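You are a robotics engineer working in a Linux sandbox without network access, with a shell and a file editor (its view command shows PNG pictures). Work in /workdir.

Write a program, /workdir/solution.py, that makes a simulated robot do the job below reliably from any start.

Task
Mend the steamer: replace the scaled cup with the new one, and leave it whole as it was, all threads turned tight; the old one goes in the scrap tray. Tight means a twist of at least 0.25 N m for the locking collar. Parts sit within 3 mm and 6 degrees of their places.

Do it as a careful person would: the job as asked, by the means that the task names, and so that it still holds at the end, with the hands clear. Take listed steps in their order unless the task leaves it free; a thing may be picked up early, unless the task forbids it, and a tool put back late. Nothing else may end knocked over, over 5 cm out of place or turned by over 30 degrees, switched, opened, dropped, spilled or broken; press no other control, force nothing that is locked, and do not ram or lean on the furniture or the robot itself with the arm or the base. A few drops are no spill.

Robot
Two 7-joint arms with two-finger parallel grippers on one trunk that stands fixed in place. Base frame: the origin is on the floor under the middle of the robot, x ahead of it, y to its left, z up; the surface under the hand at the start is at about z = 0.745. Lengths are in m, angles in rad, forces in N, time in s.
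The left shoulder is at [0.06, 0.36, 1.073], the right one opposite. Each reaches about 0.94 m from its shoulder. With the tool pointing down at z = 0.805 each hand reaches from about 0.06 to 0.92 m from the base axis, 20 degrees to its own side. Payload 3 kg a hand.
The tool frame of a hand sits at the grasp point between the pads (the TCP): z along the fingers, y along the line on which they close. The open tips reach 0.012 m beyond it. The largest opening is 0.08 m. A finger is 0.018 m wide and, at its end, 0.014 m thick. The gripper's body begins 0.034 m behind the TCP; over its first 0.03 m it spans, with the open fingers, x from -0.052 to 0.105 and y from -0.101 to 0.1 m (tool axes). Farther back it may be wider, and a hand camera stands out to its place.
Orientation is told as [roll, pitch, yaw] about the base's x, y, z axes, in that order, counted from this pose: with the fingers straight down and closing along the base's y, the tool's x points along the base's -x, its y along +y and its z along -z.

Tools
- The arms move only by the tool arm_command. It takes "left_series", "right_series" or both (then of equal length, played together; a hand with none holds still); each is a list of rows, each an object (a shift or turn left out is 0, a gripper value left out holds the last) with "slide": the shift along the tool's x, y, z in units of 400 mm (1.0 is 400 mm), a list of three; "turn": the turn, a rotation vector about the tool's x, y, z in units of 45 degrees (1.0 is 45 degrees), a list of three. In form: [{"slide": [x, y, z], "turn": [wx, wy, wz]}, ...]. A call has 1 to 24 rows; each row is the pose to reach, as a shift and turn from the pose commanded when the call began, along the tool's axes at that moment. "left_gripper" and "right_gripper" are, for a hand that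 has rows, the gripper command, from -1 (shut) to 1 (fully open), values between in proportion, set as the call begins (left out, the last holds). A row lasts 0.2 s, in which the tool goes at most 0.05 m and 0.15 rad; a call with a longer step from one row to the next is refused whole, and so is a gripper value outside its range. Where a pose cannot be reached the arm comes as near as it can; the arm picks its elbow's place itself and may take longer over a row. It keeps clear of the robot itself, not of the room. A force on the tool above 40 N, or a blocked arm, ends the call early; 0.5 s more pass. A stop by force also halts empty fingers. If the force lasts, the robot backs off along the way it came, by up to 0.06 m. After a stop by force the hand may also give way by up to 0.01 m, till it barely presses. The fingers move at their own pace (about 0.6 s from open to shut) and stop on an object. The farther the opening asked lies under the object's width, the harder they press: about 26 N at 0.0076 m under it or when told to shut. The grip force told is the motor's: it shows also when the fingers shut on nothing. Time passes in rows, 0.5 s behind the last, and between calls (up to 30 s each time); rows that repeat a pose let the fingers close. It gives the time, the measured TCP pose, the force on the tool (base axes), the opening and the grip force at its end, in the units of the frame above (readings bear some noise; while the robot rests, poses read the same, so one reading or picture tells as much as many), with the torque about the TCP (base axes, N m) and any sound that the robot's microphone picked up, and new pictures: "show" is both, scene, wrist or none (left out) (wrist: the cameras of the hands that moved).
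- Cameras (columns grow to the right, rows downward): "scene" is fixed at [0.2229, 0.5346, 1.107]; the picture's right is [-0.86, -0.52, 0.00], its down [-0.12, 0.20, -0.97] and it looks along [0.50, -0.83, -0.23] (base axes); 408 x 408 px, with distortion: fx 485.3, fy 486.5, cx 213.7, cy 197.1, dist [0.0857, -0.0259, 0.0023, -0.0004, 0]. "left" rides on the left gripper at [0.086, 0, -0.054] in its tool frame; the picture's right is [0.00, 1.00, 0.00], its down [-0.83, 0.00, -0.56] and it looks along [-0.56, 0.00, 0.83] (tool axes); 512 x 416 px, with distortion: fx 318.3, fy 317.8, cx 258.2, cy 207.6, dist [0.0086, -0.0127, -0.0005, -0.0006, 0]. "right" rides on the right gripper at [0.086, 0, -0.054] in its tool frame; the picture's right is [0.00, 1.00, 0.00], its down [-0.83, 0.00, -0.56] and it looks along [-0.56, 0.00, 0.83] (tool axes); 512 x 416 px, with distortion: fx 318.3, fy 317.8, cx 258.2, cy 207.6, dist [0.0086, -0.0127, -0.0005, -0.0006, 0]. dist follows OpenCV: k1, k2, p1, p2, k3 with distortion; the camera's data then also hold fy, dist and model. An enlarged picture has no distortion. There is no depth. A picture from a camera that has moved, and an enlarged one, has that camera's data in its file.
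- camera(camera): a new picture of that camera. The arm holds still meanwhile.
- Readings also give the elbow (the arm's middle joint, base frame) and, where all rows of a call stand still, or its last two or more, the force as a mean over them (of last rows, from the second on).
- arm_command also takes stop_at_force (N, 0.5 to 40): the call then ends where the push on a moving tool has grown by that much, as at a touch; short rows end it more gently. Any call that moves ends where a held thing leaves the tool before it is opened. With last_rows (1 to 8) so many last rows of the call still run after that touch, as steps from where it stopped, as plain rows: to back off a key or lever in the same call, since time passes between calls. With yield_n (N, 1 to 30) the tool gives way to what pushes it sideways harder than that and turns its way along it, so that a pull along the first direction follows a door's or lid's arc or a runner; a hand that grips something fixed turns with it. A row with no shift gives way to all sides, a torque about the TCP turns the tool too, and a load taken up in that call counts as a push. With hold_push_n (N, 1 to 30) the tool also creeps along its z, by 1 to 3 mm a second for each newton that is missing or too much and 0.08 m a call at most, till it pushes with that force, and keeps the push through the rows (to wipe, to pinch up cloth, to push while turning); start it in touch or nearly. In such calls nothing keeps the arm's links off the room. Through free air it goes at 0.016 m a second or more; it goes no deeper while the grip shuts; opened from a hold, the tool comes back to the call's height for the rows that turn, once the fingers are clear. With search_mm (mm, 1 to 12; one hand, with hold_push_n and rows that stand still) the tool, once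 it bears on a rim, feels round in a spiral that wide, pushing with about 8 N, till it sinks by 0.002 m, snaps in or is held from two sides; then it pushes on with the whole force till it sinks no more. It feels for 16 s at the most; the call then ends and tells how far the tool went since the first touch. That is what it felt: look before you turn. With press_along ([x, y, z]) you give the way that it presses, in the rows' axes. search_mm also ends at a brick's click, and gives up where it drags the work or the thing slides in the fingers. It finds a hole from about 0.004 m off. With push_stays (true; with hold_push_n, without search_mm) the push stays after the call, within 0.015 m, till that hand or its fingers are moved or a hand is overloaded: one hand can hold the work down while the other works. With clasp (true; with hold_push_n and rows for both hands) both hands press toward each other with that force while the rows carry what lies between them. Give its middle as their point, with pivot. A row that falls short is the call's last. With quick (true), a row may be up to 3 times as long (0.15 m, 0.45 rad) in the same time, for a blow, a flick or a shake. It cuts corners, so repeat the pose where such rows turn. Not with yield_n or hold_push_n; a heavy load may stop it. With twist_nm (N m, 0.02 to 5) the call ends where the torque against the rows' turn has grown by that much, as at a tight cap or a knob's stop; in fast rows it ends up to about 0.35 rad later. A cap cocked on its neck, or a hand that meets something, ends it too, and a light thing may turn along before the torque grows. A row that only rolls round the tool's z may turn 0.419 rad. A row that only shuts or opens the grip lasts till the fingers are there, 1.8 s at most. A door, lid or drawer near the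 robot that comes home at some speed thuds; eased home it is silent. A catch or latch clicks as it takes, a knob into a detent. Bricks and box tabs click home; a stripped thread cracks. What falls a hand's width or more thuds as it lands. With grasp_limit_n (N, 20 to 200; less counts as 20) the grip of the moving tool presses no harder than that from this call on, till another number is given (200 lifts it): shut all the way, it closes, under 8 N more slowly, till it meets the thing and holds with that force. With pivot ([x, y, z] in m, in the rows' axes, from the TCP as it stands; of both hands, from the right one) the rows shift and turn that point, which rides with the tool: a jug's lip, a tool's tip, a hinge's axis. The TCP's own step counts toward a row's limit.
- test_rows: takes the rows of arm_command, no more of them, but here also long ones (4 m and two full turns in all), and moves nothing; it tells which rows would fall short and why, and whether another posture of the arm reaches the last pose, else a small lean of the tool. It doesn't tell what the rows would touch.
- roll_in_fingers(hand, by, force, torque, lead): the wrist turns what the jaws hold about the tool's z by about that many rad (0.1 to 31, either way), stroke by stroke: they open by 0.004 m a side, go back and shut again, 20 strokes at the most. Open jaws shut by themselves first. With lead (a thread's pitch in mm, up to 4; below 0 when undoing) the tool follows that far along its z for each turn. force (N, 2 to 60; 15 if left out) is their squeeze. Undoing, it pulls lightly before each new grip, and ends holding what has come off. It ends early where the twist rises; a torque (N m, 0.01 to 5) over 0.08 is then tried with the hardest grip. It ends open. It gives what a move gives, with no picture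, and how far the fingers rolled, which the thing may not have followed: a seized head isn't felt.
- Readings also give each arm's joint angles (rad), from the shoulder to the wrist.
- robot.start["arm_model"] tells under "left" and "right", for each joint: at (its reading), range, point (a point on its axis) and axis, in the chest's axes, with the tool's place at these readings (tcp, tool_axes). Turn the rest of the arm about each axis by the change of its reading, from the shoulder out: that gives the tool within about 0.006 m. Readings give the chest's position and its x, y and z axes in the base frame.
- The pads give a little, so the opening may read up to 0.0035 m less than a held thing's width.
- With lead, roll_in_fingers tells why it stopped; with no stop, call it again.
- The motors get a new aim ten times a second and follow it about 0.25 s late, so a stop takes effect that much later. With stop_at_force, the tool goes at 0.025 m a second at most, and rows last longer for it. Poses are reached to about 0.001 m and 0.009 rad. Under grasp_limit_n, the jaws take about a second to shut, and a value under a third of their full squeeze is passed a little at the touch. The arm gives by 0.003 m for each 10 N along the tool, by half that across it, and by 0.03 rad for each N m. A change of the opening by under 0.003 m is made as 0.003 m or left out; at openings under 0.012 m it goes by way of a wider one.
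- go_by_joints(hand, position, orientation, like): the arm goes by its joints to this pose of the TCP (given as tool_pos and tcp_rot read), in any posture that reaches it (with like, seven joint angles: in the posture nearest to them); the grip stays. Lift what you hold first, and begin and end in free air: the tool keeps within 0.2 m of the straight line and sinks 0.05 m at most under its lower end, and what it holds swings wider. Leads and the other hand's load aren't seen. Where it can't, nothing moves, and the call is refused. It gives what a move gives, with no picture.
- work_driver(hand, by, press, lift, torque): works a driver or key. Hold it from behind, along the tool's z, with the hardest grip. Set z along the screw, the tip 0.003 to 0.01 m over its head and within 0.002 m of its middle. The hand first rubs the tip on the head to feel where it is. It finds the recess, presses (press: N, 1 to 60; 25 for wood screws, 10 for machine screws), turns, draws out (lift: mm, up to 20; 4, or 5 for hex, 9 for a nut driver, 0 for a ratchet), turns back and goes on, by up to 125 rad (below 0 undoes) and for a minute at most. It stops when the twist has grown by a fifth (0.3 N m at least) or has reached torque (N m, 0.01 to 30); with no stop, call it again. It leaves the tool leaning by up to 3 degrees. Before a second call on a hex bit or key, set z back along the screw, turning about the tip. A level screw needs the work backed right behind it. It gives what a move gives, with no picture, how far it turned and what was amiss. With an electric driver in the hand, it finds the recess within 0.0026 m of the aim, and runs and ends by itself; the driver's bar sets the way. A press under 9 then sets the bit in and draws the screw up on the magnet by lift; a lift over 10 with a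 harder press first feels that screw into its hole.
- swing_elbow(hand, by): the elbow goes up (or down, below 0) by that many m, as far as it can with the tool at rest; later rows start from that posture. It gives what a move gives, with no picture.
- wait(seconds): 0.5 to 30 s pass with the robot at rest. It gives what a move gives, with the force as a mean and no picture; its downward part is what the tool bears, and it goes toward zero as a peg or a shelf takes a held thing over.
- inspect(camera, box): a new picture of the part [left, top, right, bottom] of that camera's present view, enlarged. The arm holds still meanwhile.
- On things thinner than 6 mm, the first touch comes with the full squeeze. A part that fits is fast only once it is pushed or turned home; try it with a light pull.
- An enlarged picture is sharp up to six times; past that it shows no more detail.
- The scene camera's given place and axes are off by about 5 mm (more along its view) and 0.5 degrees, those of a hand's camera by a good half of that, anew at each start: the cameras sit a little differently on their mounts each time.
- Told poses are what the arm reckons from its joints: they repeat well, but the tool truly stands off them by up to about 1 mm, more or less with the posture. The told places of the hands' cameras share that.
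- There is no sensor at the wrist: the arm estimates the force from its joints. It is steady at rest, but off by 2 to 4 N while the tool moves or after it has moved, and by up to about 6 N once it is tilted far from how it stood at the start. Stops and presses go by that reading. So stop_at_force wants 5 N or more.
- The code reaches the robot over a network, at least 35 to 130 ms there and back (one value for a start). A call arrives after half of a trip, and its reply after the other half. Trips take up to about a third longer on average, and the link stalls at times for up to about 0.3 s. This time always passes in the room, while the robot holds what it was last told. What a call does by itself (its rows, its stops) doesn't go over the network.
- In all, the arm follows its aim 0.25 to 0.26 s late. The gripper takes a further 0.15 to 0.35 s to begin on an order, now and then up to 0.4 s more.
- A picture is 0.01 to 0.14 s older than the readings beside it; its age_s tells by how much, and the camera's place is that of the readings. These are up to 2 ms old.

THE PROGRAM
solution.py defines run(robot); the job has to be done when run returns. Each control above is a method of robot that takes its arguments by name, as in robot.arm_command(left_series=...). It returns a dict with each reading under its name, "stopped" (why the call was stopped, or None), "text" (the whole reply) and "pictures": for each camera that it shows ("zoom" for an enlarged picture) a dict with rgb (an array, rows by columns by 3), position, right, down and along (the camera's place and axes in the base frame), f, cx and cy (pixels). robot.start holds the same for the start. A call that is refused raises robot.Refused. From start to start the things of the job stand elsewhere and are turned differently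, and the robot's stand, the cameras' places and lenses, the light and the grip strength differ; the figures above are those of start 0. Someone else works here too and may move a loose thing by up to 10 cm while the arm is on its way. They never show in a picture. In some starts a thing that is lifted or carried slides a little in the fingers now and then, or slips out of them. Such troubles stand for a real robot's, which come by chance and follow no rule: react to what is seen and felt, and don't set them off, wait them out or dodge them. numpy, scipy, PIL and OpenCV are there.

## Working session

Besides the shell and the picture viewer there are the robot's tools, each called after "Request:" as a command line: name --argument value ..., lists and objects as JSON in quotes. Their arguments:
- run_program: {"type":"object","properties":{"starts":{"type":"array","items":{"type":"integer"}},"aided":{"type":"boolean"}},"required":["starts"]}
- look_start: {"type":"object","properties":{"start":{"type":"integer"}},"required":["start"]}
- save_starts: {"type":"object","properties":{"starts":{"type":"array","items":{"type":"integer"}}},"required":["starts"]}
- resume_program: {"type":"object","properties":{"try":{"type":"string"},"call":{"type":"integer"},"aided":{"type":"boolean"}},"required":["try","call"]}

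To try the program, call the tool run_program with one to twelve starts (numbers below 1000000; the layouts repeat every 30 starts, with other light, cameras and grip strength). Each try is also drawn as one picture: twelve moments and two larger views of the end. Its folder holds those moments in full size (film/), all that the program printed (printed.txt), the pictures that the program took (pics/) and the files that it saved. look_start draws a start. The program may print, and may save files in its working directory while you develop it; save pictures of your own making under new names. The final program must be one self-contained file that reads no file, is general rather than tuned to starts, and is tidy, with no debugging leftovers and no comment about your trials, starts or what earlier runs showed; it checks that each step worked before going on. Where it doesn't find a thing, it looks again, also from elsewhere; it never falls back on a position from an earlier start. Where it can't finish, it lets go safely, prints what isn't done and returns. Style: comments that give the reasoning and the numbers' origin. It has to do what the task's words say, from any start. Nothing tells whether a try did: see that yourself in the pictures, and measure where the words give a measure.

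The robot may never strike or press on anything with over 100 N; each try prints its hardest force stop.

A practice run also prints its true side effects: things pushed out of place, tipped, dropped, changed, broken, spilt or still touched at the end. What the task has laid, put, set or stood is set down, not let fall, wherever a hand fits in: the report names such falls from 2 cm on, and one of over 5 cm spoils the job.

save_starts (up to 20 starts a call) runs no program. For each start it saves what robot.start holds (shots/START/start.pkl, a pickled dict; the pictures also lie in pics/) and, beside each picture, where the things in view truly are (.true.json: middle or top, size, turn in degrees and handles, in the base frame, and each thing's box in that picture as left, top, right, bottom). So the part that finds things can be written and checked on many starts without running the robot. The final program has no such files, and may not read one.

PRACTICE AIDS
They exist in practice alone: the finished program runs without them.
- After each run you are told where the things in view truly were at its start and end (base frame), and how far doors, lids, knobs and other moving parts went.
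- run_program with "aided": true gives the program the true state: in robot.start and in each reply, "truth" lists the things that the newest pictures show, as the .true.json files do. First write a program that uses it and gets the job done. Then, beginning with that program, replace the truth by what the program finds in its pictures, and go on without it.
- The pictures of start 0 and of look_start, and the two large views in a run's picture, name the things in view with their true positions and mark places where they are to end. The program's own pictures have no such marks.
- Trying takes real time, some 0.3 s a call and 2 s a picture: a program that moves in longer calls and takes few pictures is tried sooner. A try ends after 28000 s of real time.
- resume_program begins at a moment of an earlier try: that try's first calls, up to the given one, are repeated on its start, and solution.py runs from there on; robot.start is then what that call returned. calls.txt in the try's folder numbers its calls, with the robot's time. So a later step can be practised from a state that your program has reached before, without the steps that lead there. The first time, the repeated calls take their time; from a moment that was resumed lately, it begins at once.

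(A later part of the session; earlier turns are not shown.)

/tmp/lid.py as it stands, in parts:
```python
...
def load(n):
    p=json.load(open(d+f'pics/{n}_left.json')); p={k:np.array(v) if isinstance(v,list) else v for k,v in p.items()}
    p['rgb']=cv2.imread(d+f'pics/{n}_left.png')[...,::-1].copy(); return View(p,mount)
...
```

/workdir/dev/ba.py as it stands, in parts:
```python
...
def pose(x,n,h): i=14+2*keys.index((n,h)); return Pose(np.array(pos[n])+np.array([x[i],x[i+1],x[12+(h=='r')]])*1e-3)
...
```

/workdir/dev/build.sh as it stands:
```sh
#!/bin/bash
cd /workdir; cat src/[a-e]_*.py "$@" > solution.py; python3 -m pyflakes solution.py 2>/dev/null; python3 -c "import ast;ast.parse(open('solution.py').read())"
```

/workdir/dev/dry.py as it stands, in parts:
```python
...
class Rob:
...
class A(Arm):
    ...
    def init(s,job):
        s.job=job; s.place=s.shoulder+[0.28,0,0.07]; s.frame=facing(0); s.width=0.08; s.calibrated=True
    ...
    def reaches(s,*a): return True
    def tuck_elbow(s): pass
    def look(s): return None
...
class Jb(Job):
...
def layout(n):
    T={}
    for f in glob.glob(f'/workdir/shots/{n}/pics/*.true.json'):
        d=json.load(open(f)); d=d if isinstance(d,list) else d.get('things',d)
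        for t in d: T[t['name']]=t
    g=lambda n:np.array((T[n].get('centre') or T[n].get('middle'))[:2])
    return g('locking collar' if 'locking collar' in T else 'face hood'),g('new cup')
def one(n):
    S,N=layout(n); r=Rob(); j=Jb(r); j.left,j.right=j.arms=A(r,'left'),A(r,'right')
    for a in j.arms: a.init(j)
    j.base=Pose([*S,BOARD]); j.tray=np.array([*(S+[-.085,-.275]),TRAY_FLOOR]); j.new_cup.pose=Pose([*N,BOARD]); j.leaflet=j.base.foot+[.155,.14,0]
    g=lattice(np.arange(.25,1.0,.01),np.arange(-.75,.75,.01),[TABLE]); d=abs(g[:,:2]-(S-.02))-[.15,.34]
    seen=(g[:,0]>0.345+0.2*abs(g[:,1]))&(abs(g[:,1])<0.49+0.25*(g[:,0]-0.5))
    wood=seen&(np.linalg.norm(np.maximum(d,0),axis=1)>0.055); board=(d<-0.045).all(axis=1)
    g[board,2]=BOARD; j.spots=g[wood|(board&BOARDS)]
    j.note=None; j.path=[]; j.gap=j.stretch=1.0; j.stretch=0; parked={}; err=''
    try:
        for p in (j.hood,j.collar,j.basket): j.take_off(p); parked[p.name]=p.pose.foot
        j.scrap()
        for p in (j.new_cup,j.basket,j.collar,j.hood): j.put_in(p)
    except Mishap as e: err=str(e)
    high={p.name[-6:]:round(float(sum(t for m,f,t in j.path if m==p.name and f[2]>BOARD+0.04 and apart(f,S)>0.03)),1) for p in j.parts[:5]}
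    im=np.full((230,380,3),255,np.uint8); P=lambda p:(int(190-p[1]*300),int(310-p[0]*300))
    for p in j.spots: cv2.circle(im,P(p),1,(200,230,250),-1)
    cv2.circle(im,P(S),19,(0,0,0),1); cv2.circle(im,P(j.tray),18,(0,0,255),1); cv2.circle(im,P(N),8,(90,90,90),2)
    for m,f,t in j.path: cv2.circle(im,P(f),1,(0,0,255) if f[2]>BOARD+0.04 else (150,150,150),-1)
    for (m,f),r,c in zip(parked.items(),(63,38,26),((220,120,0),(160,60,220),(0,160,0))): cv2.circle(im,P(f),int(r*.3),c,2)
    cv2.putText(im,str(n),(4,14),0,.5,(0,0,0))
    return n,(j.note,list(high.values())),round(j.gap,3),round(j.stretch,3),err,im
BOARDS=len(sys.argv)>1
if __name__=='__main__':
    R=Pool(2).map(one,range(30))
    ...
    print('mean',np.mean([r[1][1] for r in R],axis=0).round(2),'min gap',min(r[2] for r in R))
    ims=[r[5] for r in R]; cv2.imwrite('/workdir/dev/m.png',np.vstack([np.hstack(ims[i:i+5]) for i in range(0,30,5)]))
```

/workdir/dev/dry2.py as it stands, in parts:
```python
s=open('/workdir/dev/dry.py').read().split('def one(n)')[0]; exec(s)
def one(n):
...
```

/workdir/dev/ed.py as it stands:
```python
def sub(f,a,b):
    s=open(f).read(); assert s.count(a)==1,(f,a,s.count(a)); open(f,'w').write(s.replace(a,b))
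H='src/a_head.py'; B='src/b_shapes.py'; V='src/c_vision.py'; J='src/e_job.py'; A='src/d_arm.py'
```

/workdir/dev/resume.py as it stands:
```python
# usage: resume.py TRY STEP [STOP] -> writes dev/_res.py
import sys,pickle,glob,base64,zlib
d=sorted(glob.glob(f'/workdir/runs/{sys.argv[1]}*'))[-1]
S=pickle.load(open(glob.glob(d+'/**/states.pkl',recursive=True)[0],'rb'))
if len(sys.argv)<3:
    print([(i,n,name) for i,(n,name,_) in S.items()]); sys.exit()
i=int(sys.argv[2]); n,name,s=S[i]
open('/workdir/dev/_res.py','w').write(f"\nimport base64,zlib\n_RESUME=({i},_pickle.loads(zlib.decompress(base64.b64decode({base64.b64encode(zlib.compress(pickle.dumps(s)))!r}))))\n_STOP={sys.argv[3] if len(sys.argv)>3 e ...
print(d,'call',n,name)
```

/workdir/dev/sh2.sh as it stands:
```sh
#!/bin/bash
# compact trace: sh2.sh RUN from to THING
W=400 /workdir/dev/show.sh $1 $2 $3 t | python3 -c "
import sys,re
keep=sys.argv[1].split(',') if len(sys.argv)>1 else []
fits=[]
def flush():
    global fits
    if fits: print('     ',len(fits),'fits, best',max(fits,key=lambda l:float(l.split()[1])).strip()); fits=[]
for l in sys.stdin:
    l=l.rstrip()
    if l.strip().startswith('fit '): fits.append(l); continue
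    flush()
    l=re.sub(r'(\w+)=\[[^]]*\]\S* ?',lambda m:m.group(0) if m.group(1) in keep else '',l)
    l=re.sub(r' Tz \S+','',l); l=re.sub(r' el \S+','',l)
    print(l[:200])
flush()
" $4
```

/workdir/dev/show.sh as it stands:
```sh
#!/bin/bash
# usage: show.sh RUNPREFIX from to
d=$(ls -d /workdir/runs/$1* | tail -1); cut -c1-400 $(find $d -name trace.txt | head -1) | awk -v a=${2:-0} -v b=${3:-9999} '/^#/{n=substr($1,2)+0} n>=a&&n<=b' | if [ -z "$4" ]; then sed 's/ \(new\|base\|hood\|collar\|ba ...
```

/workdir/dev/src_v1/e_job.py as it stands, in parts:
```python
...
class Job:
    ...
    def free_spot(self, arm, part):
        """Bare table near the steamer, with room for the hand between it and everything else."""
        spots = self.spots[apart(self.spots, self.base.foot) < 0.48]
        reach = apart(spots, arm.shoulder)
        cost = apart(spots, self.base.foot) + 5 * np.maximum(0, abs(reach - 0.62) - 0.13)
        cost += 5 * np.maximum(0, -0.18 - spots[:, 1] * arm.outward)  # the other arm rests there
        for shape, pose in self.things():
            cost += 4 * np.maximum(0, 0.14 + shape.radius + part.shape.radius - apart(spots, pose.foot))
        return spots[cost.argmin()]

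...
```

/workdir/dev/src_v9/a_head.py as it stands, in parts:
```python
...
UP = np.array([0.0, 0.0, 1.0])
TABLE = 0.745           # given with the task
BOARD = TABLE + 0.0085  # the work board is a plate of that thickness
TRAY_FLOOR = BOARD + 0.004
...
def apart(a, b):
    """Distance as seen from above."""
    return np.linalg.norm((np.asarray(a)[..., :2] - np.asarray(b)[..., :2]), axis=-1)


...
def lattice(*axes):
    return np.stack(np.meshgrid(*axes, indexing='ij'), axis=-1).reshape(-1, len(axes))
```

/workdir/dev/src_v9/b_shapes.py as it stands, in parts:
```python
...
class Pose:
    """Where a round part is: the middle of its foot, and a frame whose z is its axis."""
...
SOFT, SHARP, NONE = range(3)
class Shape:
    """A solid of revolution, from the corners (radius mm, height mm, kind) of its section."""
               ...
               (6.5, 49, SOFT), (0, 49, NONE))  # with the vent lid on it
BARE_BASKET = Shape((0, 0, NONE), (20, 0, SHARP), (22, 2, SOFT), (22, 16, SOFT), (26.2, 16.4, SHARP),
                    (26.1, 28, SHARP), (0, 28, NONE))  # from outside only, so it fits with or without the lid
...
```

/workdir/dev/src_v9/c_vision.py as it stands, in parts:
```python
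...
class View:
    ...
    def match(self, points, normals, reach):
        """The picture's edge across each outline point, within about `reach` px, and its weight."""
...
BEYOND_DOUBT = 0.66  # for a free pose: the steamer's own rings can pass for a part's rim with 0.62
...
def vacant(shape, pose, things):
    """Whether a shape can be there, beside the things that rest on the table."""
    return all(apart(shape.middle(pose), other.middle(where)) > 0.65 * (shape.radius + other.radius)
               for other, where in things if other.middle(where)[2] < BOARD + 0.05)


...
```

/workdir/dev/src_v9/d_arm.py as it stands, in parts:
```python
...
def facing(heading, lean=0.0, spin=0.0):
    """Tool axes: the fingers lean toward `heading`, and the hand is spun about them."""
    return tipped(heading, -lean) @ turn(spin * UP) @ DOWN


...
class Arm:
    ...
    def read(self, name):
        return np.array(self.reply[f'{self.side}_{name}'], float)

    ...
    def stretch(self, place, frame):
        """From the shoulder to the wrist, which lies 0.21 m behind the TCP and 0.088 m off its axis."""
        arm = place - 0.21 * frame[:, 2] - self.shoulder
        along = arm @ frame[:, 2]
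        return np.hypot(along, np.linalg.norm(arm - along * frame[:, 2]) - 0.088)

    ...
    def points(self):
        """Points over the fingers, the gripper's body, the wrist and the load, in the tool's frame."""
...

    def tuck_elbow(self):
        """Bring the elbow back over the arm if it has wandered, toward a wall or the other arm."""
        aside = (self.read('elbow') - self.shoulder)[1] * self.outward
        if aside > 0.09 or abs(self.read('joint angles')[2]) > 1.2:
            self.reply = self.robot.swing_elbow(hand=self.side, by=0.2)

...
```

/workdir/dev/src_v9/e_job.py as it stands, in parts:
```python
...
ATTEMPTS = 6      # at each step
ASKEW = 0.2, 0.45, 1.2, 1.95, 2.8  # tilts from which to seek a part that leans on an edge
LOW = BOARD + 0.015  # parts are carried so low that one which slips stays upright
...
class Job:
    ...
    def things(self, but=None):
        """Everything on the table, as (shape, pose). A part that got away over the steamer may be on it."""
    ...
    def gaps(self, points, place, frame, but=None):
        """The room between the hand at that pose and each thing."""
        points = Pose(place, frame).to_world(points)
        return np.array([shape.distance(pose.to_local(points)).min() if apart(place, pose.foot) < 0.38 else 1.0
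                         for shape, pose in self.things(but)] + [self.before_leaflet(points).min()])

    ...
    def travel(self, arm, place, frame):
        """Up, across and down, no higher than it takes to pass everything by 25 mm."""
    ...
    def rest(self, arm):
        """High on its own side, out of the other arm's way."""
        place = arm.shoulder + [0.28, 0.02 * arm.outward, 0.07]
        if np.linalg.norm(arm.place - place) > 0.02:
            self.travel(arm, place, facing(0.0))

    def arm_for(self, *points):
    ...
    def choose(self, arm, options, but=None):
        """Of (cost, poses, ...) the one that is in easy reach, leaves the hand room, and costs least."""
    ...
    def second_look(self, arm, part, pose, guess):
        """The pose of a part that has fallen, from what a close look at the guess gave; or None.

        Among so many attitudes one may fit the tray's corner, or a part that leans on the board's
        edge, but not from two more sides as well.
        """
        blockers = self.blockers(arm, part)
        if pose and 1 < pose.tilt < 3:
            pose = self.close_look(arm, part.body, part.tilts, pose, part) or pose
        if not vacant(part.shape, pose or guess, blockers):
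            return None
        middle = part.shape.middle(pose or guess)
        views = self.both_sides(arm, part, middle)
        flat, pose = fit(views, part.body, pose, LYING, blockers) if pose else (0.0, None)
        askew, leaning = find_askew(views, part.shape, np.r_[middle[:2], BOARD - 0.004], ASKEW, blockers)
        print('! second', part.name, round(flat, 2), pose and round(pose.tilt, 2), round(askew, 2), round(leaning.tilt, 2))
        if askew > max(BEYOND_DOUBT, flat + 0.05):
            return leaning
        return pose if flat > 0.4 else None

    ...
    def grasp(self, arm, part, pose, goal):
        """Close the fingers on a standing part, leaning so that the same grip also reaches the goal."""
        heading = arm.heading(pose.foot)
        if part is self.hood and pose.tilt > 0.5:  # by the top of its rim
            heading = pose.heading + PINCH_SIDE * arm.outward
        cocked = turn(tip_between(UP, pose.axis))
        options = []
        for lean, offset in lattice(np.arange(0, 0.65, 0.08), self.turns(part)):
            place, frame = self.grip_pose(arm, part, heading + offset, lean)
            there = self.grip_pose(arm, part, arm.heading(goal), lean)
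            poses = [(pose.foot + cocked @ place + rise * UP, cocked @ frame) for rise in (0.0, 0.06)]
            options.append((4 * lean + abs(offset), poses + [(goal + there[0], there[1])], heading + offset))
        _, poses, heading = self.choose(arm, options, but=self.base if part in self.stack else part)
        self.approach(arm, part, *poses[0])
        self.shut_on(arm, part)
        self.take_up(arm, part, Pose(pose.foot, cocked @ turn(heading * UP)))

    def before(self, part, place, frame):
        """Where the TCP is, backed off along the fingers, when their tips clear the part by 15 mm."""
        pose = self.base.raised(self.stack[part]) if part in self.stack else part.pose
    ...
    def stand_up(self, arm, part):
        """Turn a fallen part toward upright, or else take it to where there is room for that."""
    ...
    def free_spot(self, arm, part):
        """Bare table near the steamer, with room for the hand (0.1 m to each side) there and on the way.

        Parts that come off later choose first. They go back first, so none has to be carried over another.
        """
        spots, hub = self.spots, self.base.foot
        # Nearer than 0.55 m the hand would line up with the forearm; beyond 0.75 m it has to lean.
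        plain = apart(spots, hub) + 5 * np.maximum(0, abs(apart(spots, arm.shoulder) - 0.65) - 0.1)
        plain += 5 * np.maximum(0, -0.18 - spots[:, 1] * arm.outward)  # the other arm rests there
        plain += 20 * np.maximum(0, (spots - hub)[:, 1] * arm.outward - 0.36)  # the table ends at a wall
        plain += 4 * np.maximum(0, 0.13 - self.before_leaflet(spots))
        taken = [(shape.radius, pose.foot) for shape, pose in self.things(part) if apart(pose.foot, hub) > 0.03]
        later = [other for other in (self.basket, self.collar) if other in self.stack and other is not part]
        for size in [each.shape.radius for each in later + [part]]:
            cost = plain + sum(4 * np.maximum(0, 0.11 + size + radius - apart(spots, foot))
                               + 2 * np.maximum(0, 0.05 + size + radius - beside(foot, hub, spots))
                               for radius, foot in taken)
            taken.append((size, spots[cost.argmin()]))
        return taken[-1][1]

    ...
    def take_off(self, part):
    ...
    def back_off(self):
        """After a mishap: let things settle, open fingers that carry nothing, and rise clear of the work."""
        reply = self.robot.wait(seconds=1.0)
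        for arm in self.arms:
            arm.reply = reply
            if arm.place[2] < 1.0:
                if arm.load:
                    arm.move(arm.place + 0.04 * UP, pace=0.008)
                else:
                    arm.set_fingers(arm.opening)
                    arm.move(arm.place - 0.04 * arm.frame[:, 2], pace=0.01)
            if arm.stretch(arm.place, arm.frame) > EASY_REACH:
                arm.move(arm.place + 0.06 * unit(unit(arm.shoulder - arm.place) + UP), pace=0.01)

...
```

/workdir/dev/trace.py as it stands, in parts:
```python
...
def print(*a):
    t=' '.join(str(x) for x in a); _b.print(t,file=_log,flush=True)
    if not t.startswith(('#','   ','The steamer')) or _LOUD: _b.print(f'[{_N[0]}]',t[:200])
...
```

```bash
cd /workdir && python3 - <<'E'
import sys; sys.path.insert(0,'dev')
from ed import *
sub(B,"BARE_BASKET = Shape((0, 0, NONE), (20, 0, SHARP), (22, 2, SOFT)","BARE_BASKET = Shape((0, 0, NONE), (20, 0, SOFT), (22, 2, SOFT)")
sub(J,"ASKEW = 0.2, 0.45, 1.2, 1.95, 2.8  #","ASKEW = 0.2, 0.45, 1.2, 1.95, 2.35, 2.8  #")
sub(J,"        if askew > max(BEYOND_DOUBT, flat + 0.05):\n","        if askew > max(BEYOND_DOUBT, flat + 0.05) and vacant(part.shape, leaning, blockers):\n")
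sub(A,'''    def tuck_elbow(self):''','''    def tuck_elbow(self, allowed=1.2):''')
sub(A,"abs(self.read('joint angles')[2]) > 1.2:","abs(self.read('joint angles')[2]) > allowed:")
sub(J,"""        if np.linalg.norm(arm.place - place) > 0.02:
            self.travel(arm, place, facing(0.0))""","""        if np.linalg.norm(arm.place - place) > 0.02:
            arm.tuck_elbow(0.5)  # drawn back, an arm that is rolled inward swings its elbow far out
            self.travel(arm, place, facing(0.0))""")
sub(J,"""        plain = apart(spots, hub) + 5 * np.maximum(0, abs(apart(spots, arm.shoulder) - 0.65) - 0.1)
""","""        reach = apart(spots, arm.shoulder)
        plain = apart(spots, hub) + 5 * np.maximum(0, abs(reach - 0.65) - 0.1)
        if part.fallen:  # to right it the hand leans far over, which takes spare reach and room from the trunk
            plain += 15 * np.maximum(0, np.maximum(reach - 0.72, 0.5 - apart(spots, np.zeros(3))))
""")
sub(J,"""        _, poses, heading = self.choose(arm, options, but=self.base if part in self.stack else part)
""","""        try:
            _, poses, heading = self.choose(arm, options, but=self.base if part in self.stack else part)
        except Mishap:
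            if pose.tilt > 0.9:  # its rim is out of reach, but its neck may not be
                self.stand_up(arm, part)
            raise
""")
sub(J,"""            arm.reply = reply
""","""            arm.reply = reply
            arm.tuck_elbow()
""")
E
python3 dev/resume.py 061_start189; python3 dev/resume.py 061_start198;  python3 dev/resume.py 061_start185
```

```text
[(0, 0, 'find the things'), (1, 4, 'take off the face hood'), (2, 38, 'take off the locking collar'), (3, 99, 'take off the herb basket'), (4, 139, 'scrap the scaled cup'), (5, 300, 'put on the new cup'), (6, 300, 'put on the herb basket'), (7, 300, 'put on the locking collar'), (8, 300, 'tighten the collar'), (9, 300, 'put on the face hood'), (10, 300, 'press the hood home'), (11, 300, 'check the work')]
[(0, 0, 'find the things'), (1, 4, 'take off the face hood'), (2, 59, 'take off the locking collar'), (3, 104, 'take off the herb basket'), (4, 153, 'scrap the scaled cup'), (5, 193, 'put on the new cup'), (6, 212, 'put on the herb basket'), (7, 232, 'put on the locking collar'), (8, 252, 'tighten the collar'), (9, 322, 'put on the face hood'), (10, 507, 'press the hood home'), (11, 507, 'check the work')]
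[(0, 0, 'find the things'), (1, 4, 'take off the face hood'), (2, 38, 'take off the locking collar'), (3, 82, 'take off the herb basket'), (4, 529, 'scrap the scaled cup'), (5, 529, 'put on the new cup'), (6, 529, 'put on the herb basket'), (7, 529, 'put on the locking collar'), (8, 529, 'tighten the collar'), (9, 529, 'put on the face hood'), (10, 529, 'press the hood home'), (11, 529, 'check the work')]
```

```bash
cd /workdir && cat > dev/rf.py <<'E'
# several resumes with a fallen part in one build: rf.py "TRY CALL STEP STOP PART x y z" ...
import sys,pickle,glob,base64,zlib,re
R={}
for a in sys.argv[1:]:
    tr,call,step,stop,part,*xyz=a.split()
    d=sorted(glob.glob(f'/workdir/runs/{tr}*'))[-1]; S=pickle.load(open(d+'/states.pkl','rb'))
    t=[float(m[2]) for m in (re.match(r'#(\d+) ([\d.]+) ',l) for l in open(d+'/trace.txt')) if m and int(m[1])<=int(call)][-1]
    R[t]=(int(step),S[int(step)][2],int(stop),part,[float(x) for x in xyz]); print(d,call,t,S[int(step)][1])
open('/workdir/dev/_res.py','w').write(f'''
import base64,zlib
_R=_pickle.loads(zlib.decompress(base64.b64decode({base64.b64encode(zlib.compress(pickle.dumps(R)))!r})))
_run3=run
def run(robot):
    global _RESUME,_STOP,_PATCH
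    step,state,_STOP,name,xyz=_R[min(_R,key=lambda t:abs(t-robot.start['t']))]; _RESUME=(step,state)
    def _PATCH(job):
        if name=='-': return
        p=getattr(job,name); job.stack.pop(p,None); p.pose=Pose(xyz); p.fallen=p.lost=True
        if name=='collar': job.threaded=False; job.wound=0
    _run3(robot)
''')
E
python3 dev/rf.py "061_start189 183 4 4 old_cup 0.665 -0.147 0.78" "061_start198 348 9 11 hood 0.93 0.3 0.78" "061_start185 100 3 3 basket 0.5 -0.03 0.78" && dev/build.sh dev/trace.py dev/_res.py; sed -n 183p runs/061_start189/calls.txt | cut -c1-100;  sed -n 348p runs/061_start198/calls.txt | cut -c1-100; sed -n 100p runs/061_start185/calls.txt | cut -c1-100
```

```text
/workdir/runs/061_start189 183 324.9 scrap the scaled cup
/workdir/runs/061_start198 348 597.6 put on the face hood
/workdir/runs/061_start185 100 173.2 take off the herb basket
183 325.0 s camera
348 597.6 s arm_command
100 173.2 s arm_command
```

Request:
resume_program --try "061_start189" --call 183 --aided true

```text
start 189: the program ran to its end; ended at 732 s after 217 calls; force stops 0; side effects: none; picture: runs/062_start189/film.png
truly, at the start (base frame, m): new cup middle [0.714, 0.179, 0.781], turned 0.0 degrees; locking collar middle [0.71, 0.01, 0.866], turned -90.0 degrees; face hood middle [0.71, 0.01, 0.935], turned -90.0 degrees; scrap top [0.625, -0.265, 0.758], turned -90.0 degrees; steamer base middle [0.71, 0.01, 0.796], turned -90.0 degrees; scrap tray middle [0.625, -0.265, 0.765], turned -90.0 degrees; grey work board middle [0.69, -0.01, 0.749], turned -90.0 degrees
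truly, at the end (base frame, m): 
[20] ! second scaled cup 0.87 3.14 0.87 3.13
[20] ! fallen scaled cup [ 0.665 -0.146  0.78 ] [180.  -0.]
[42] ! second scaled cup 0.61 3.14 0.6 3.14
[42] ! fallen scaled cup [0.495 0.099 0.77 ] [180.   6.]
[49] scrap the scaled cup: the scaled cup slipped out of the fingers
[60] ! second scaled cup 0.59 3.14 0.58 3.14
[60] ! fallen scaled cup [0.491 0.098 0.771] [180.   9.]
[71] scrap the scaled cup: there is no room for the right hand
[85] ! second scaled cup 0.63 3.14 0.43 0.01
[85] ! fallen scaled cup [0.491 0.098 0.77 ] [180.   7.]
[90] scrap the scaled cup: the scaled cup is no longer where it was
[105] ! second scaled cup 0.0 None 0.11 2.78
[117] ! second scaled cup 0.59 3.14 0.55 3.1
[117] ! fallen scaled cup [0.426 0.098 0.77 ] [180.  17.]
[142] ! second scaled cup 0.65 3.14 0.46 0.01
[142] ! fallen scaled cup [0.49 0.1  0.77] [180.   7.]
[154] scrap the scaled cup: there is no room for the right hand
[170] ! second scaled cup 0.63 3.14 0.44 0.01
[170] ! fallen scaled cup [0.491 0.101 0.77 ] [180.   7.]
[182] scrap the scaled cup: there is no room for the right hand
[198] ! second scaled cup 0.62 3.14 0.42 0.01
[198] ! fallen scaled cup [0.493 0.101 0.77 ] [180.   9.]
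[210] scrap the scaled cup: there is no room for the right hand
[217] Not done: scrap the scaled cup
```

Request:
resume_program --try "061_start198" --call 348 --aided true

```text
start 198: the program ran to its end; ended at 815 s after 290 calls; force stops 0; side effects: none; picture: runs/063_start198/film.png
truly, at the start (base frame, m): new cup middle [0.639, 0.153, 0.781], turned 46.0 degrees; vent lid middle [0.71, 0.01, 0.872], turned -90.0 degrees; locking collar middle [0.71, 0.01, 0.866], turned -90.0 degrees; face hood middle [0.71, 0.01, 0.935], turned -90.0 degrees; scrap top [0.625, -0.265, 0.758], turned -90.0 degrees; scrap tray middle [0.625, -0.265, 0.765], turned -90.0 degrees; steamer base middle [0.71, 0.01, 0.796], turned -90.0 degrees
truly, at the end (base frame, m): vent lid middle [0.713, 0.008, 0.872], turned -90.0 degrees; locking collar middle [0.713, 0.008, 0.866], turned -8.0 degrees; face hood middle [0.96, 0.292, 0.787], turned -104.0 degrees; scaled cup middle [0.626, -0.263, 0.785], turned -110.0 degrees; scrap top [0.626, -0.265, 0.758], turned -90.0 degrees
[10] ! second face hood 0.89 1.17 0.9 1.17
[10] ! fallen face hood [0.945 0.292 0.786] [67. -1.]
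[39] put on the face hood: the hand met something on its way to the face hood
[52] ! second face hood 0.89 1.17 0.9 1.17
[52] ! fallen face hood [0.947 0.29  0.785] [67. -2.]
[84] put on the face hood: the hand met something on its way to the face hood
[97] ! second face hood 0.9 1.17 0.9 1.17
[97] ! fallen face hood [0.949 0.29  0.785] [67. -2.]
[133] put on the face hood: the hand met something on its way to the face hood
[146] ! second face hood 0.89 1.17 0.89 1.16
[146] ! fallen face hood [0.951 0.29  0.786] [67. -2.]
[184] put on the face hood: the hand met something on its way to the face hood
[195] ! second face hood 0.87 1.17 0.87 1.17
[195] ! fallen face hood [0.956 0.291 0.786] [67. -1.]
[233] put on the face hood: the hand met something on its way to the face hood
[246] ! second face hood 0.89 1.17 0.89 1.17
[246] ! fallen face hood [0.958 0.291 0.785] [67. -1.]
[286] put on the face hood: the hand met something on its way to the face hood
[290] Not done: put on the face hood; press the hood home; check the work
```

Request:
resume_program --try "061_start185" --call 100 --aided true

```text
start 185: the program ran to its end; ended at 647 s after 207 calls; force stops 0; side effects: none; picture: runs/064_start185/film.png
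truly, at the start (base frame, m): new cup middle [0.695, 0.196, 0.781], turned -55.0 degrees; vent lid middle [0.71, -0.04, 0.872], turned -90.0 degrees; locking collar middle [0.71, -0.04, 0.866], turned -90.0 degrees; face hood middle [0.71, -0.04, 0.935], turned -90.0 degrees; scrap top [0.625, -0.315, 0.758], turned -90.0 degrees; scrap tray middle [0.625, -0.315, 0.765], turned -90.0 degrees
truly, at the end (base frame, m): new cup middle [0.695, 0.196, 0.781], turned -55.0 degrees; herb basket middle [0.493, -0.032, 0.759], turned -75.0 degrees; vent lid middle [0.437, -0.028, 0.76], turned -79.0 degrees; locking collar middle [0.489, 0.179, 0.781], turned -71.0 degrees; face hood middle [0.35, 0.132, 0.789], turned -55.0 degrees; scaled cup middle [0.711, -0.039, 0.826], turned -88.0 degrees; scrap top [0.625, -0.315, 0.758], turned -90.0 degrees
[6] ! second herb basket 0.0 None 0.81 2.26
[6] ! fallen herb basket [ 0.487 -0.029  0.774] [129. 173.]
[10] ! whole 0.31 0.24 [np.False_, np.False_]
[20] ! second vent lid 0.0 None 0.29 1.71
[27] ! second vent lid 0.0 None 0.17 2.29
[35] ! second vent lid 0.0 None 0.26 1.73
[41] ! second vent lid 0.0 None 0.17 2.3
[49] ! second vent lid 0.0 None 0.31 1.7
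[55] ! second vent lid 0.0 None 0.22 1.13
[63] ! second vent lid 0.0 None 0.24 1.73
[69] ! second vent lid 0.0 None 0.26 1.76
[69] take off the herb basket: the vent lid is not to be found
[78] ! second herb basket 0.0 None 0.79 2.25
[78] ! fallen herb basket [ 0.487 -0.029  0.773] [129. 173.]
[82] ! whole 0.34 0.24 [np.False_, np.False_]
[102] ! second herb basket 0.78 3.14 0.65 2.84
[102] ! fallen herb basket [ 0.514 -0.044  0.76 ] [180.  -1.]
[106] ! whole 0.52 0.21 [np.False_, np.False_]
[112] take off the herb basket: the hand met something on its way to the herb basket
[121] ! second herb basket 0.78 3.14 0.48 0.18
[121] ! fallen herb basket [ 0.513 -0.044  0.76 ] [180.   1.]
[125] ! whole 0.55 0.18 [np.False_, np.False_]
[148] ! second herb basket 0.64 1.29 0.75 1.32
[148] ! fallen herb basket [ 0.495 -0.054  0.77 ] [ 76. 125.]
[152] ! whole 0.29 0.1 [np.False_, np.False_]
[176] take off the herb basket: the hand met something on its way to the herb basket
[186] take off the herb basket: the hand met something on its way to the herb basket
```

```bash
cd /workdir && dev/sh2.sh 064_start185 82 207 basket,lid | grep -v "^#[0-9]* test\|fits, best\|look_at<\|^!" | grep -v "go<travel" | cut -c1-190 | head -70; grep -a "pic.*approach\|pic.*set_down\|close_look<see_part" runs/064_start185/trace.txt | sed 's/ \(new\|base\|hood\|collar\|sca\|tray\|top\)=\[[^]]*\]\S*//g' | tail -14 | cut -c1-150
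```

```text
#85 428.1 r set_fingers<approach<stand_up [0.4910 -0.0296 0.8251] [-0.00 0.00 3.02] F [-1 -0 1] w 0.0639 q[-0.4 0.7 1.0 2.2 -0.9 0.8 -1.8]
#86 pic right approach<stand_up<find_upright basket=[0.486 -0.029 0.773]130y-97 lid=[0.464 -0.024 0.759]135y-99 
#87 431.1 r approach<stand_up<find_upright [0.4912 -0.0289 0.7768] [-0.00 0.00 3.02] F [-1 0 1] w 0.0639 q[-0.3 0.8 0.9 2.1 -1.0 0.7 -1.7]
#88 432.8 r set_fingers<shut_on<stand_up [0.4907 -0.0294 0.7767] [0.00 0.00 3.02] F [0 1 1] w 0.0495 q[-0.3 0.8 0.9 2.1 -1.0 0.7 -1.7]
#89 434.4 r go<stand_up<find_upright [0.4902 -0.0289 0.8011] [0.00 0.00 3.02] F [0 -0 -0] w 0.0495 q[-0.3 0.8 0.9 2.2 -1.0 0.7 -1.7]
#92 pic right set_down<stand_up<find_upright basket=[0.489 -0.039 0.800]130y-162 lid=[0.464 -0.024 0.759]135y-99 
       find_held 0.75 [0.4944 -0.0506 0.8065] tilt 119.3  shift [0.5 -0.3 2.2]
#93 439.0 r go<set_down<stand_up [0.4914 -0.0436 0.7902] [-0.01 0.17 1.88] F [-0 -0 1] w 0.0495 q[-0.0 0.6 0.7 2.2 -0.9 0.7 -0.6]
#94 440.7 r lower<set_down<stand_up [0.4914 -0.0433 0.7758] [-0.01 0.17 1.88] F [0 0 1] w 0.0495 q[-0.0 0.7 0.7 2.1 -0.9 0.7 -0.6] stopped in row 5 (right hand): force
#95 441.7 r set_fingers<let_go<set_down [0.4914 -0.0433 0.7758] [-0.01 0.17 1.88] F [0 0 1] w 0.0645 q[-0.0 0.7 0.7 2.1 -0.9 0.7 -0.6]
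#96 443.3 r go<let_go<set_down [0.4887 -0.0358 0.8261] [-0.01 0.17 1.88] F [1 -0 1] w 0.0645 q[-0.1 0.6 0.7 2.2 -0.8 0.8 -0.6]
#110 479.9 r set_fingers<approach<stand_up [0.5076 -0.0367 0.8030] [-0.00 -0.25 -0.96] F [0 2 1] w 0.0645 q[0.6 0.5 0.1 2.2 -0.5 0.6 2.1]
#111 pic right approach<stand_up<find_upright basket=[0.513 -0.045 0.759]180y-154 lid=[0.468 -0.010 0.759]136y-114 
#112 482.5 r approach<stand_up<find_upright [0.5131 -0.0425 0.7687] [-0.00 -0.25 -0.96] F [0 0 1] w 0.0645 q[0.7 0.6 -0.1 2.1 -0.5 0.5 2.0] stopped in row 9 (right hand): force
take off the herb basket: the hand met something on its way to the herb basket
#113 484.1 l back_off<attempt<run [0.3402 0.3797 1.1437] [-0.00 0.00 -0.00] F [-1 0 -2] w 0.0801 q[0.0 -0.9 -0.1 2.6 -0.1 1.4 0.0]
#114 484.9 r set_fingers<back_off<attempt [0.5131 -0.0425 0.7687] [-0.00 -0.25 -0.96] F [0 0 1] w 0.0642 q[0.7 0.6 -0.1 2.1 -0.5 0.5 2.0]
#115 486.6 r back_off<attempt<run [0.5073 -0.0347 0.8068] [-0.00 -0.25 -0.96] F [1 0 -0] w 0.0645 q[0.8 0.5 -0.1 2.2 -0.4 0.5 2.0]
#128 521.1 r set_fingers<approach<stand_up [0.5046 -0.0404 0.8034] [0.00 -0.25 -0.44] F [-0 -0 1] w 0.0645 q[0.8 0.5 -0.2 2.3 -0.5 0.3 1.5]
#129 pic right approach<stand_up<find_upright basket=[0.513 -0.045 0.759]180y-154 lid=[0.468 -0.010 0.759]136y-114 
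#130 523.6 r approach<stand_up<find_upright [0.5135 -0.0442 0.7649] [0.00 -0.25 -0.44] F [-1 -0 1] w 0.0642 q[0.8 0.6 -0.2 2.2 -0.5 0.3 1.5]
#131 525.8 r set_fingers<shut_on<stand_up [0.5135 -0.0442 0.7649] [0.00 -0.25 -0.44] F [-1 -0 0] w 0.0504 q[0.8 0.6 -0.2 2.2 -0.5 0.3 1.5]
#132 527.4 r go<stand_up<find_upright [0.5132 -0.0446 0.7897] [0.00 -0.25 -0.44] F [-1 0 0] w 0.0504 q[0.8 0.5 -0.2 2.2 -0.5 0.3 1.5]
#136 pic right set_down<stand_up<find_upright basket=[0.490 -0.040 0.798]108y-157 lid=[0.468 -0.010 0.759]136y-114 
       find_held 0.77 [0.4985 -0.0502 0.8011] tilt 108.1  shift [-2.0 0.6 1.8]
#137 533.2 r go<set_down<stand_up [0.4923 -0.0442 0.7898] [-0.01 1.00 -0.93] F [-1 1 -0] w 0.0504 q[-0.3 0.9 0.7 2.0 0.5 0.9 0.8]
#138 534.9 r lower<set_down<stand_up [0.4921 -0.0437 0.7765] [-0.01 1.00 -0.93] F [-2 1 -0] w 0.0504 q[-0.3 0.9 0.7 2.0 0.5 0.8 0.8] stopped in row 5 (right hand): force
#139 536.1 r set_fingers<let_go<set_down [0.4921 -0.0437 0.7764] [-0.01 1.00 -0.93] F [-2 1 -1] w 0.0642 q[-0.3 0.9 0.7 2.0 0.5 0.8 0.8]
#140 537.5 r go<let_go<set_down [0.5129 -0.0706 0.7978] [-0.01 1.00 -0.93] F [-1 2 -2] w 0.0642 q[-0.4 0.8 0.7 2.0 0.5 0.9 0.8]
#156 583.6 r set_fingers<approach<stand_up [0.4781 -0.0277 0.8138] [-0.00 -0.51 -0.95] F [0 1 -0] w 0.0723 q[1.4 0.6 -0.6 2.2 -0.3 0.6 2.1]
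#157 pic right approach<stand_up<find_upright basket=[0.494 -0.054 0.770]75y-137 lid=[0.468 -0.010 0.759]136y-114 
#158 586.5 r approach<stand_up<find_upright [0.4898 -0.0474 0.7718] [0.00 -0.49 -0.96] F [1 -0 -1] w 0.0723 q[1.5 0.8 -0.8 2.2 0.1 0.5 1.8]
#159 588.3 r set_fingers<shut_on<stand_up [0.4898 -0.0475 0.7717] [0.00 -0.49 -0.96] F [1 -0 -1] w 0.0498 q[1.5 0.8 -0.8 2.2 0.1 0.5 1.8]
#160 589.9 r go<stand_up<find_upright [0.4896 -0.0476 0.7967] [0.00 -0.49 -0.96] F [1 0 -0] w 0.0498 q[1.6 0.7 -0.8 2.2 0.0 0.5 1.8]
#165 pic right set_down<stand_up<find_upright basket=[0.489 -0.041 0.783]y-113 lid=[0.468 -0.010 0.759]136y-114 
       find_held 0.90 [0.4893 -0.0396 0.7679] tilt 0.6  shift [-0.7 0.1 1.2]
#166 597.5 r go<set_down<stand_up [0.4908 -0.0411 0.7817] [-0.01 0.82 -0.94] F [-1 -0 2] w 0.0498 q[0.7 0.6 -0.3 2.0 1.1 1.1 0.5]
#167 599.3 r lower<set_down<stand_up [0.4906 -0.0401 0.7676] [-0.01 0.81 -0.94] F [-0 0 1] w 0.0498 q[0.7 0.7 -0.2 2.0 1.2 1.1 0.5] stopped in row 6 (right hand): force
#168 600.5 r set_fingers<let_go<set_down [0.4906 -0.0401 0.7675] [-0.01 0.81 -0.94] F [-1 0 0] w 0.0729 q[0.7 0.7 -0.2 2.0 1.2 1.1 0.5]
#169 602.1 r go<let_go<set_down [0.5108 -0.0677 0.7995] [-0.01 0.81 -0.94] F [-2 1 -1] w 0.0729 q[0.6 0.6 -0.3 2.0 1.1 1.2 0.5]
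#174 609.0 r set_fingers<approach<grasp [0.4907 -0.0394 0.7978] [0.00 0.00 0.64] F [0 1 0] w 0.0699 q[1.0 0.5 -0.3 2.2 0.3 0.5 -0.2]
#175 pic right approach<grasp<fetch basket=[0.490 -0.041 0.759]y-113 lid=[0.461 -0.007 0.760]136y-115 
#176 610.3 r approach<grasp<fetch [0.4911 -0.0388 0.7933] [0.00 0.00 0.64] F [-0 0 1] w 0.0699 q[1.0 0.5 -0.3 2.2 0.3 0.4 -0.2] stopped in row 3 (right hand): force
take off the herb basket: the hand met something on its way to the herb basket
#177 611.9 l back_off<attempt<run [0.3402 0.3797 1.1437] [-0.00 0.00 -0.00] F [0 -0 1] w 0.0801 q[0.0 -0.9 -0.1 2.6 -0.1 1.4 -0.0]
#178 612.7 r set_fingers<back_off<attempt [0.4911 -0.0388 0.7934] [0.00 0.00 0.64] F [-0 0 1] w 0.0699 q[1.0 0.5 -0.3 2.2 0.3 0.4 -0.2]
#179 614.5 r back_off<attempt<run [0.4908 -0.0395 0.8334] [0.00 0.00 0.64] F [1 -0 0] w 0.0699 q[1.0 0.4 -0.3 2.3 0.3 0.5 -0.2]
#184 618.4 r set_fingers<approach<grasp [0.4915 -0.0402 0.7990] [0.00 -0.00 1.04] F [-1 -0 1] w 0.0699 q[0.9 0.5 -0.2 2.2 0.2 0.4 -0.6]
#185 pic right approach<grasp<fetch basket=[0.490 -0.041 0.759]y-113 lid=[0.462 -0.007 0.759]135y-115 
#186 619.8 r approach<grasp<fetch [0.4914 -0.0401 0.7926] [0.00 -0.00 1.04] F [-0 1 1] w 0.0699 q[0.9 0.5 -0.2 2.2 0.2 0.4 -0.6] stopped in row 3 (right hand): force
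take off the herb basket: the hand met something on its way to the herb basket
#187 621.5 l back_off<attempt<run [0.3402 0.3797 1.1437] [-0.00 0.00 -0.00] F [-0 0 -0] w 0.0801 q[0.0 -0.9 -0.1 2.6 -0.1 1.4 -0.0]
#188 622.3 r set_fingers<back_off<attempt [0.4914 -0.0400 0.7927] [0.00 -0.00 1.04] F [-0 1 1] w 0.0699 q[0.9 0.5 -0.2 2.2 0.2 0.4 -0.6]
#189 624.1 r back_off<attempt<run [0.4912 -0.0399 0.8323] [0.00 -0.00 1.04] F [-0 0 0] w 0.0699 q[0.9 0.4 -0.2 2.3 0.2 0.5 -0.5]
#194 628.6 r set_fingers<approach<grasp [0.4903 -0.0403 0.7989] [-0.00 -0.00 0.24] F [0 0 2] w 0.0699 q[1.0 0.5 -0.3 2.2 0.3 0.5 0.2]
#195 pic right approach<grasp<fetch basket=[0.490 -0.041 0.759]y-113 lid=[0.462 -0.007 0.759]135y-115 
#196 630.8 r approach<grasp<fetch [0.4910 -0.0396 0.7736] [0.00 0.01 0.24] F [-0 1 1] w 0.0699 q[1.0 0.6 -0.3 2.2 0.4 0.4 0.1]
#197 632.5 r set_fingers<shut_on<grasp [0.4910 -0.0396 0.7737] [0.00 0.01 0.24] F [-1 1 1] w 0.0501 q[1.0 0.6 -0.3 2.2 0.4 0.4 0.1]
#198 634.3 r go<fetch<take_off [0.4911 -0.0397 0.7983] [0.00 0.01 0.24] F [-1 1 -1] w 0.0501 q[1.0 0.5 -0.3 2.2 0.4 0.5 0.2]
#201 pic right set_down<carry_away<take_off basket=[0.491 -0.020 0.786]y-85 lid=[0.448 -0.023 0.759]136y-100 
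       find_held 0.49 [0.5006 -0.0104 0.7592] tilt 16.5  shift [-14.2 1.1 10.9]
#202 637.7 r go<set_down<carry_away [0.4890 -0.0220 0.8005] [-0.01 0.29 0.67] F [-1 1 1] w 0.0501 q[0.9 0.6 -0.3 2.0 0.2 0.9 -0.1]
#203 639.8 r lower<set_down<carry_away [0.4903 -0.0213 0.7861] [-0.01 0.29 0.67] F [-1 1 2] w 0.0501 q[0.9 0.6 -0.3 2.0 0.2 0.9 -0.1] stopped in row 6 (right hand): force
#204 641.0 r set_fingers<let_go<set_down [0.4902 -0.0212 0.7861] [-0.01 0.29 0.67] F [-1 1 2] w 0.0711 q[0.9 0.6 -0.3 2.0 0.2 0.9 -0.1]
#205 642.2 r go<let_go<set_down [0.4942 -0.0178 0.8055] [-0.01 0.29 0.67] F [1 0 -1] w 0.0711 q[0.9 0.6 -0.3 2.0 0.2 0.9 -0.1]
#207 646.8 r tuck_elbow<travel<rest [0.3398 -0.3806 1.1420] [0.00 0.00 0.00] F [-1 0 -0] w 0.0711 q[0.1 -0.9 -0.2 2.6 -0.1 1.4 0.1] right hand out of reach, approached as far as the arm can:
The steamer is mended, and the scaled cup is in the tray.
#111 pic right approach<stand_up<find_upright basket=[0.513 -0.045 0.759]180y-154 lid=[0.468 -0.010 0.759]136y-114
#117 pic right look_at<close_look<see_part basket=[0.513 -0.045 0.759]180y-154 lid=[0.468 -0.010 0.759]136y-114
#129 pic right approach<stand_up<find_upright basket=[0.513 -0.045 0.759]180y-154 lid=[0.468 -0.010 0.759]136y-114
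#136 pic right set_down<stand_up<find_upright basket=[0.490 -0.040 0.798]108y-157 lid=[0.468 -0.010 0.759]136y-114
#142 pic right look_at<close_look<see_part basket=[0.494 -0.054 0.770]75y-137 lid=[0.468 -0.010 0.759]136y-114
#157 pic right approach<stand_up<find_upright basket=[0.494 -0.054 0.770]75y-137 lid=[0.468 -0.010 0.759]136y-114
#165 pic right set_down<stand_up<find_upright basket=[0.489 -0.041 0.783]y-113 lid=[0.468 -0.010 0.759]136y-114
#171 pic right look_at<close_look<see_part basket=[0.490 -0.041 0.759]y-113 lid=[0.461 -0.007 0.760]136y-115
#175 pic right approach<grasp<fetch basket=[0.490 -0.041 0.759]y-113 lid=[0.461 -0.007 0.760]136y-115
#181 pic right look_at<close_look<see_part basket=[0.490 -0.041 0.759]y-113 lid=[0.462 -0.007 0.759]135y-115
#185 pic right approach<grasp<fetch basket=[0.490 -0.041 0.759]y-113 lid=[0.462 -0.007 0.759]135y-115
#191 pic right look_at<close_look<see_part basket=[0.490 -0.041 0.759]y-113 lid=[0.462 -0.007 0.759]135y-115
#195 pic right approach<grasp<fetch basket=[0.490 -0.041 0.759]y-113 lid=[0.462 -0.007 0.759]135y-115
#201 pic right set_down<carry_away<take_off basket=[0.491 -0.020 0.786]y-85 lid=[0.448 -0.023 0.759]136y-100
```

```bash
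cd /workdir && cat > dev/dry3.py <<'E'
exec(open('/workdir/dev/dry.py').read().split("def one(n)")[0])
def one(n):
    S,N=layout(n); r=Rob(); j=Jb(r); j.left,j.right=j.arms=A(r,'left'),A(r,'right')
    for a in j.arms: a.init(j)
    j.base=Pose([*S,BOARD]); j.tray=np.array([*(S+[-.085,-.275]),TRAY_FLOOR]); j.new_cup.pose=Pose([*N,BOARD]); j.leaflet=j.base.foot+[.155,.14,0]
    g=lattice(np.arange(.25,1.0,.01),np.arange(-.75,.75,.01),[TABLE]); d=abs(g[:,:2]-(S-.02))-[.15,.34]
    seen=(g[:,0]>0.345+0.2*abs(g[:,1]))&(abs(g[:,1])<0.49+0.25*(g[:,0]-0.5))
    wood=seen&(np.linalg.norm(np.maximum(d,0),axis=1)>0.055); board=(d<-0.045).all(axis=1)
    j.spots=g[wood]; g[board,2]=BOARD
    j.note=None; j.path=[]; j.gap=j.stretch=1.0
    for p in (j.hood,j.collar,j.basket): j.take_off(p)
    ims=[]
    for arm in j.arms:
        im=np.full((230,380,3),255,np.uint8); P=lambda p:(int(190-p[1]*300),int(310-p[0]*300)); pts=arm.points()
        for p in g[(wood|board)&(np.round(g[:,0]*100)%2==0)&(np.round(g[:,1]*100)%2==0)]:
            ok=0
            for side in (-1,1):
                pose=p+0.026*UP,facing(arm.heading(p)+side*np.pi/2,0.9,np.pi)
                ok+=arm.stretch(*pose)<0.7 and j.gaps(pts,*pose).min()>0.015
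            cv2.circle(im,P(p),2,((230,230,230),(120,220,250),(0,190,0))[ok],-1)
        cv2.circle(im,P([0,0]),150,(0,0,0),1); cv2.circle(im,P(arm.shoulder),126,(200,0,0),1); cv2.line(im,P([0,S[1]+.36*arm.outward]),P([1,S[1]+.36*arm.outward]),(0,0,200),1)
        for sh,p in j.things(): cv2.circle(im,P(p.foot),int(sh.radius*300),(0,0,0),1)
        j.old_cup.fallen=True; cv2.circle(im,P(j.free_spot(arm,j.old_cup)),5,(0,0,255),-1)
        cv2.putText(im,f'{n} {arm.side}',(4,14),0,.5,(0,0,0)); ims.append(im)
    return np.hstack(ims)
if __name__=='__main__':
    ims=Pool(2).map(one,[0,2,5,7,9,12,15,18,21,26]); cv2.imwrite('/workdir/dev/m.png',np.vstack([np.hstack(ims[i:i+2]) for i in range(0,10,2)]))
E
OMP_NUM_THREADS=1 python3 dev/dry3.py
```

```text
multiprocessing.pool.RemoteTraceback: 
"""
Traceback (most recent call last):
  File "/workdir/dev/dry3.py", line 11, in one
    for p in (j.hood,j.collar,j.basket): j.take_off(p)
                                         ~~~~~~~~~~^^^
  File "<string>", line 1393, in take_off
  File "<string>", line 837, in arm_for
  File "<string>", line 831, in rest
TypeError: A.tuck_elbow() takes 1 positional argument but 2 were given
"""

The above exception was the direct cause of the following exception:

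Traceback (most recent call last):
  File "/workdir/dev/dry3.py", line 27, in <module>
    ims=Pool(2).map(one,[0,2,5,7,9,12,15,18,21,26]); cv2.imwrite('/workdir/dev/m.png',np.vstack([np.hstack(ims[i:i+2]) for i in range(0,10,2)]))
TypeError: A.tuck_elbow() takes 1 positional argument but 2 were given
```

View /workdir/dev/m.png

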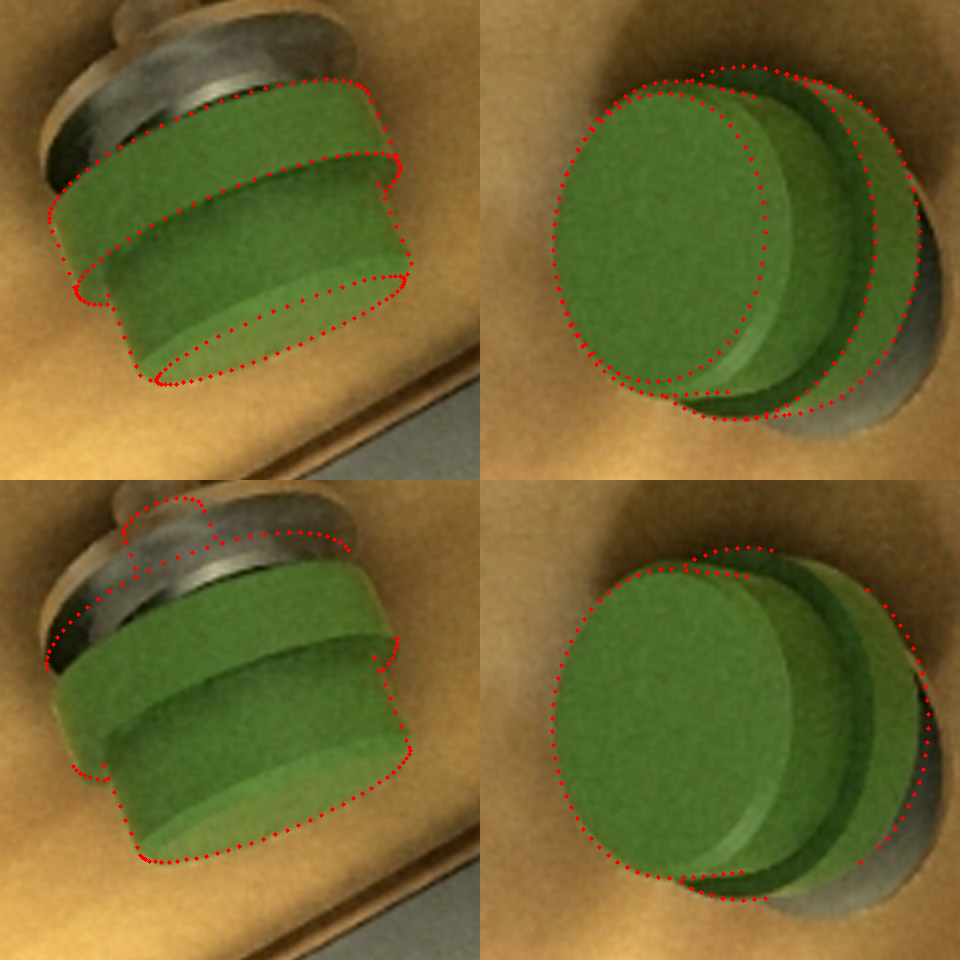

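```bash
cd /workdir && sed -i 's/def tuck_elbow(s): pass/def tuck_elbow(s,*a): pass/' dev/dry.py && OMP_NUM_THREADS=1 python3 dev/dry3.py
```

```text
(no output)
```

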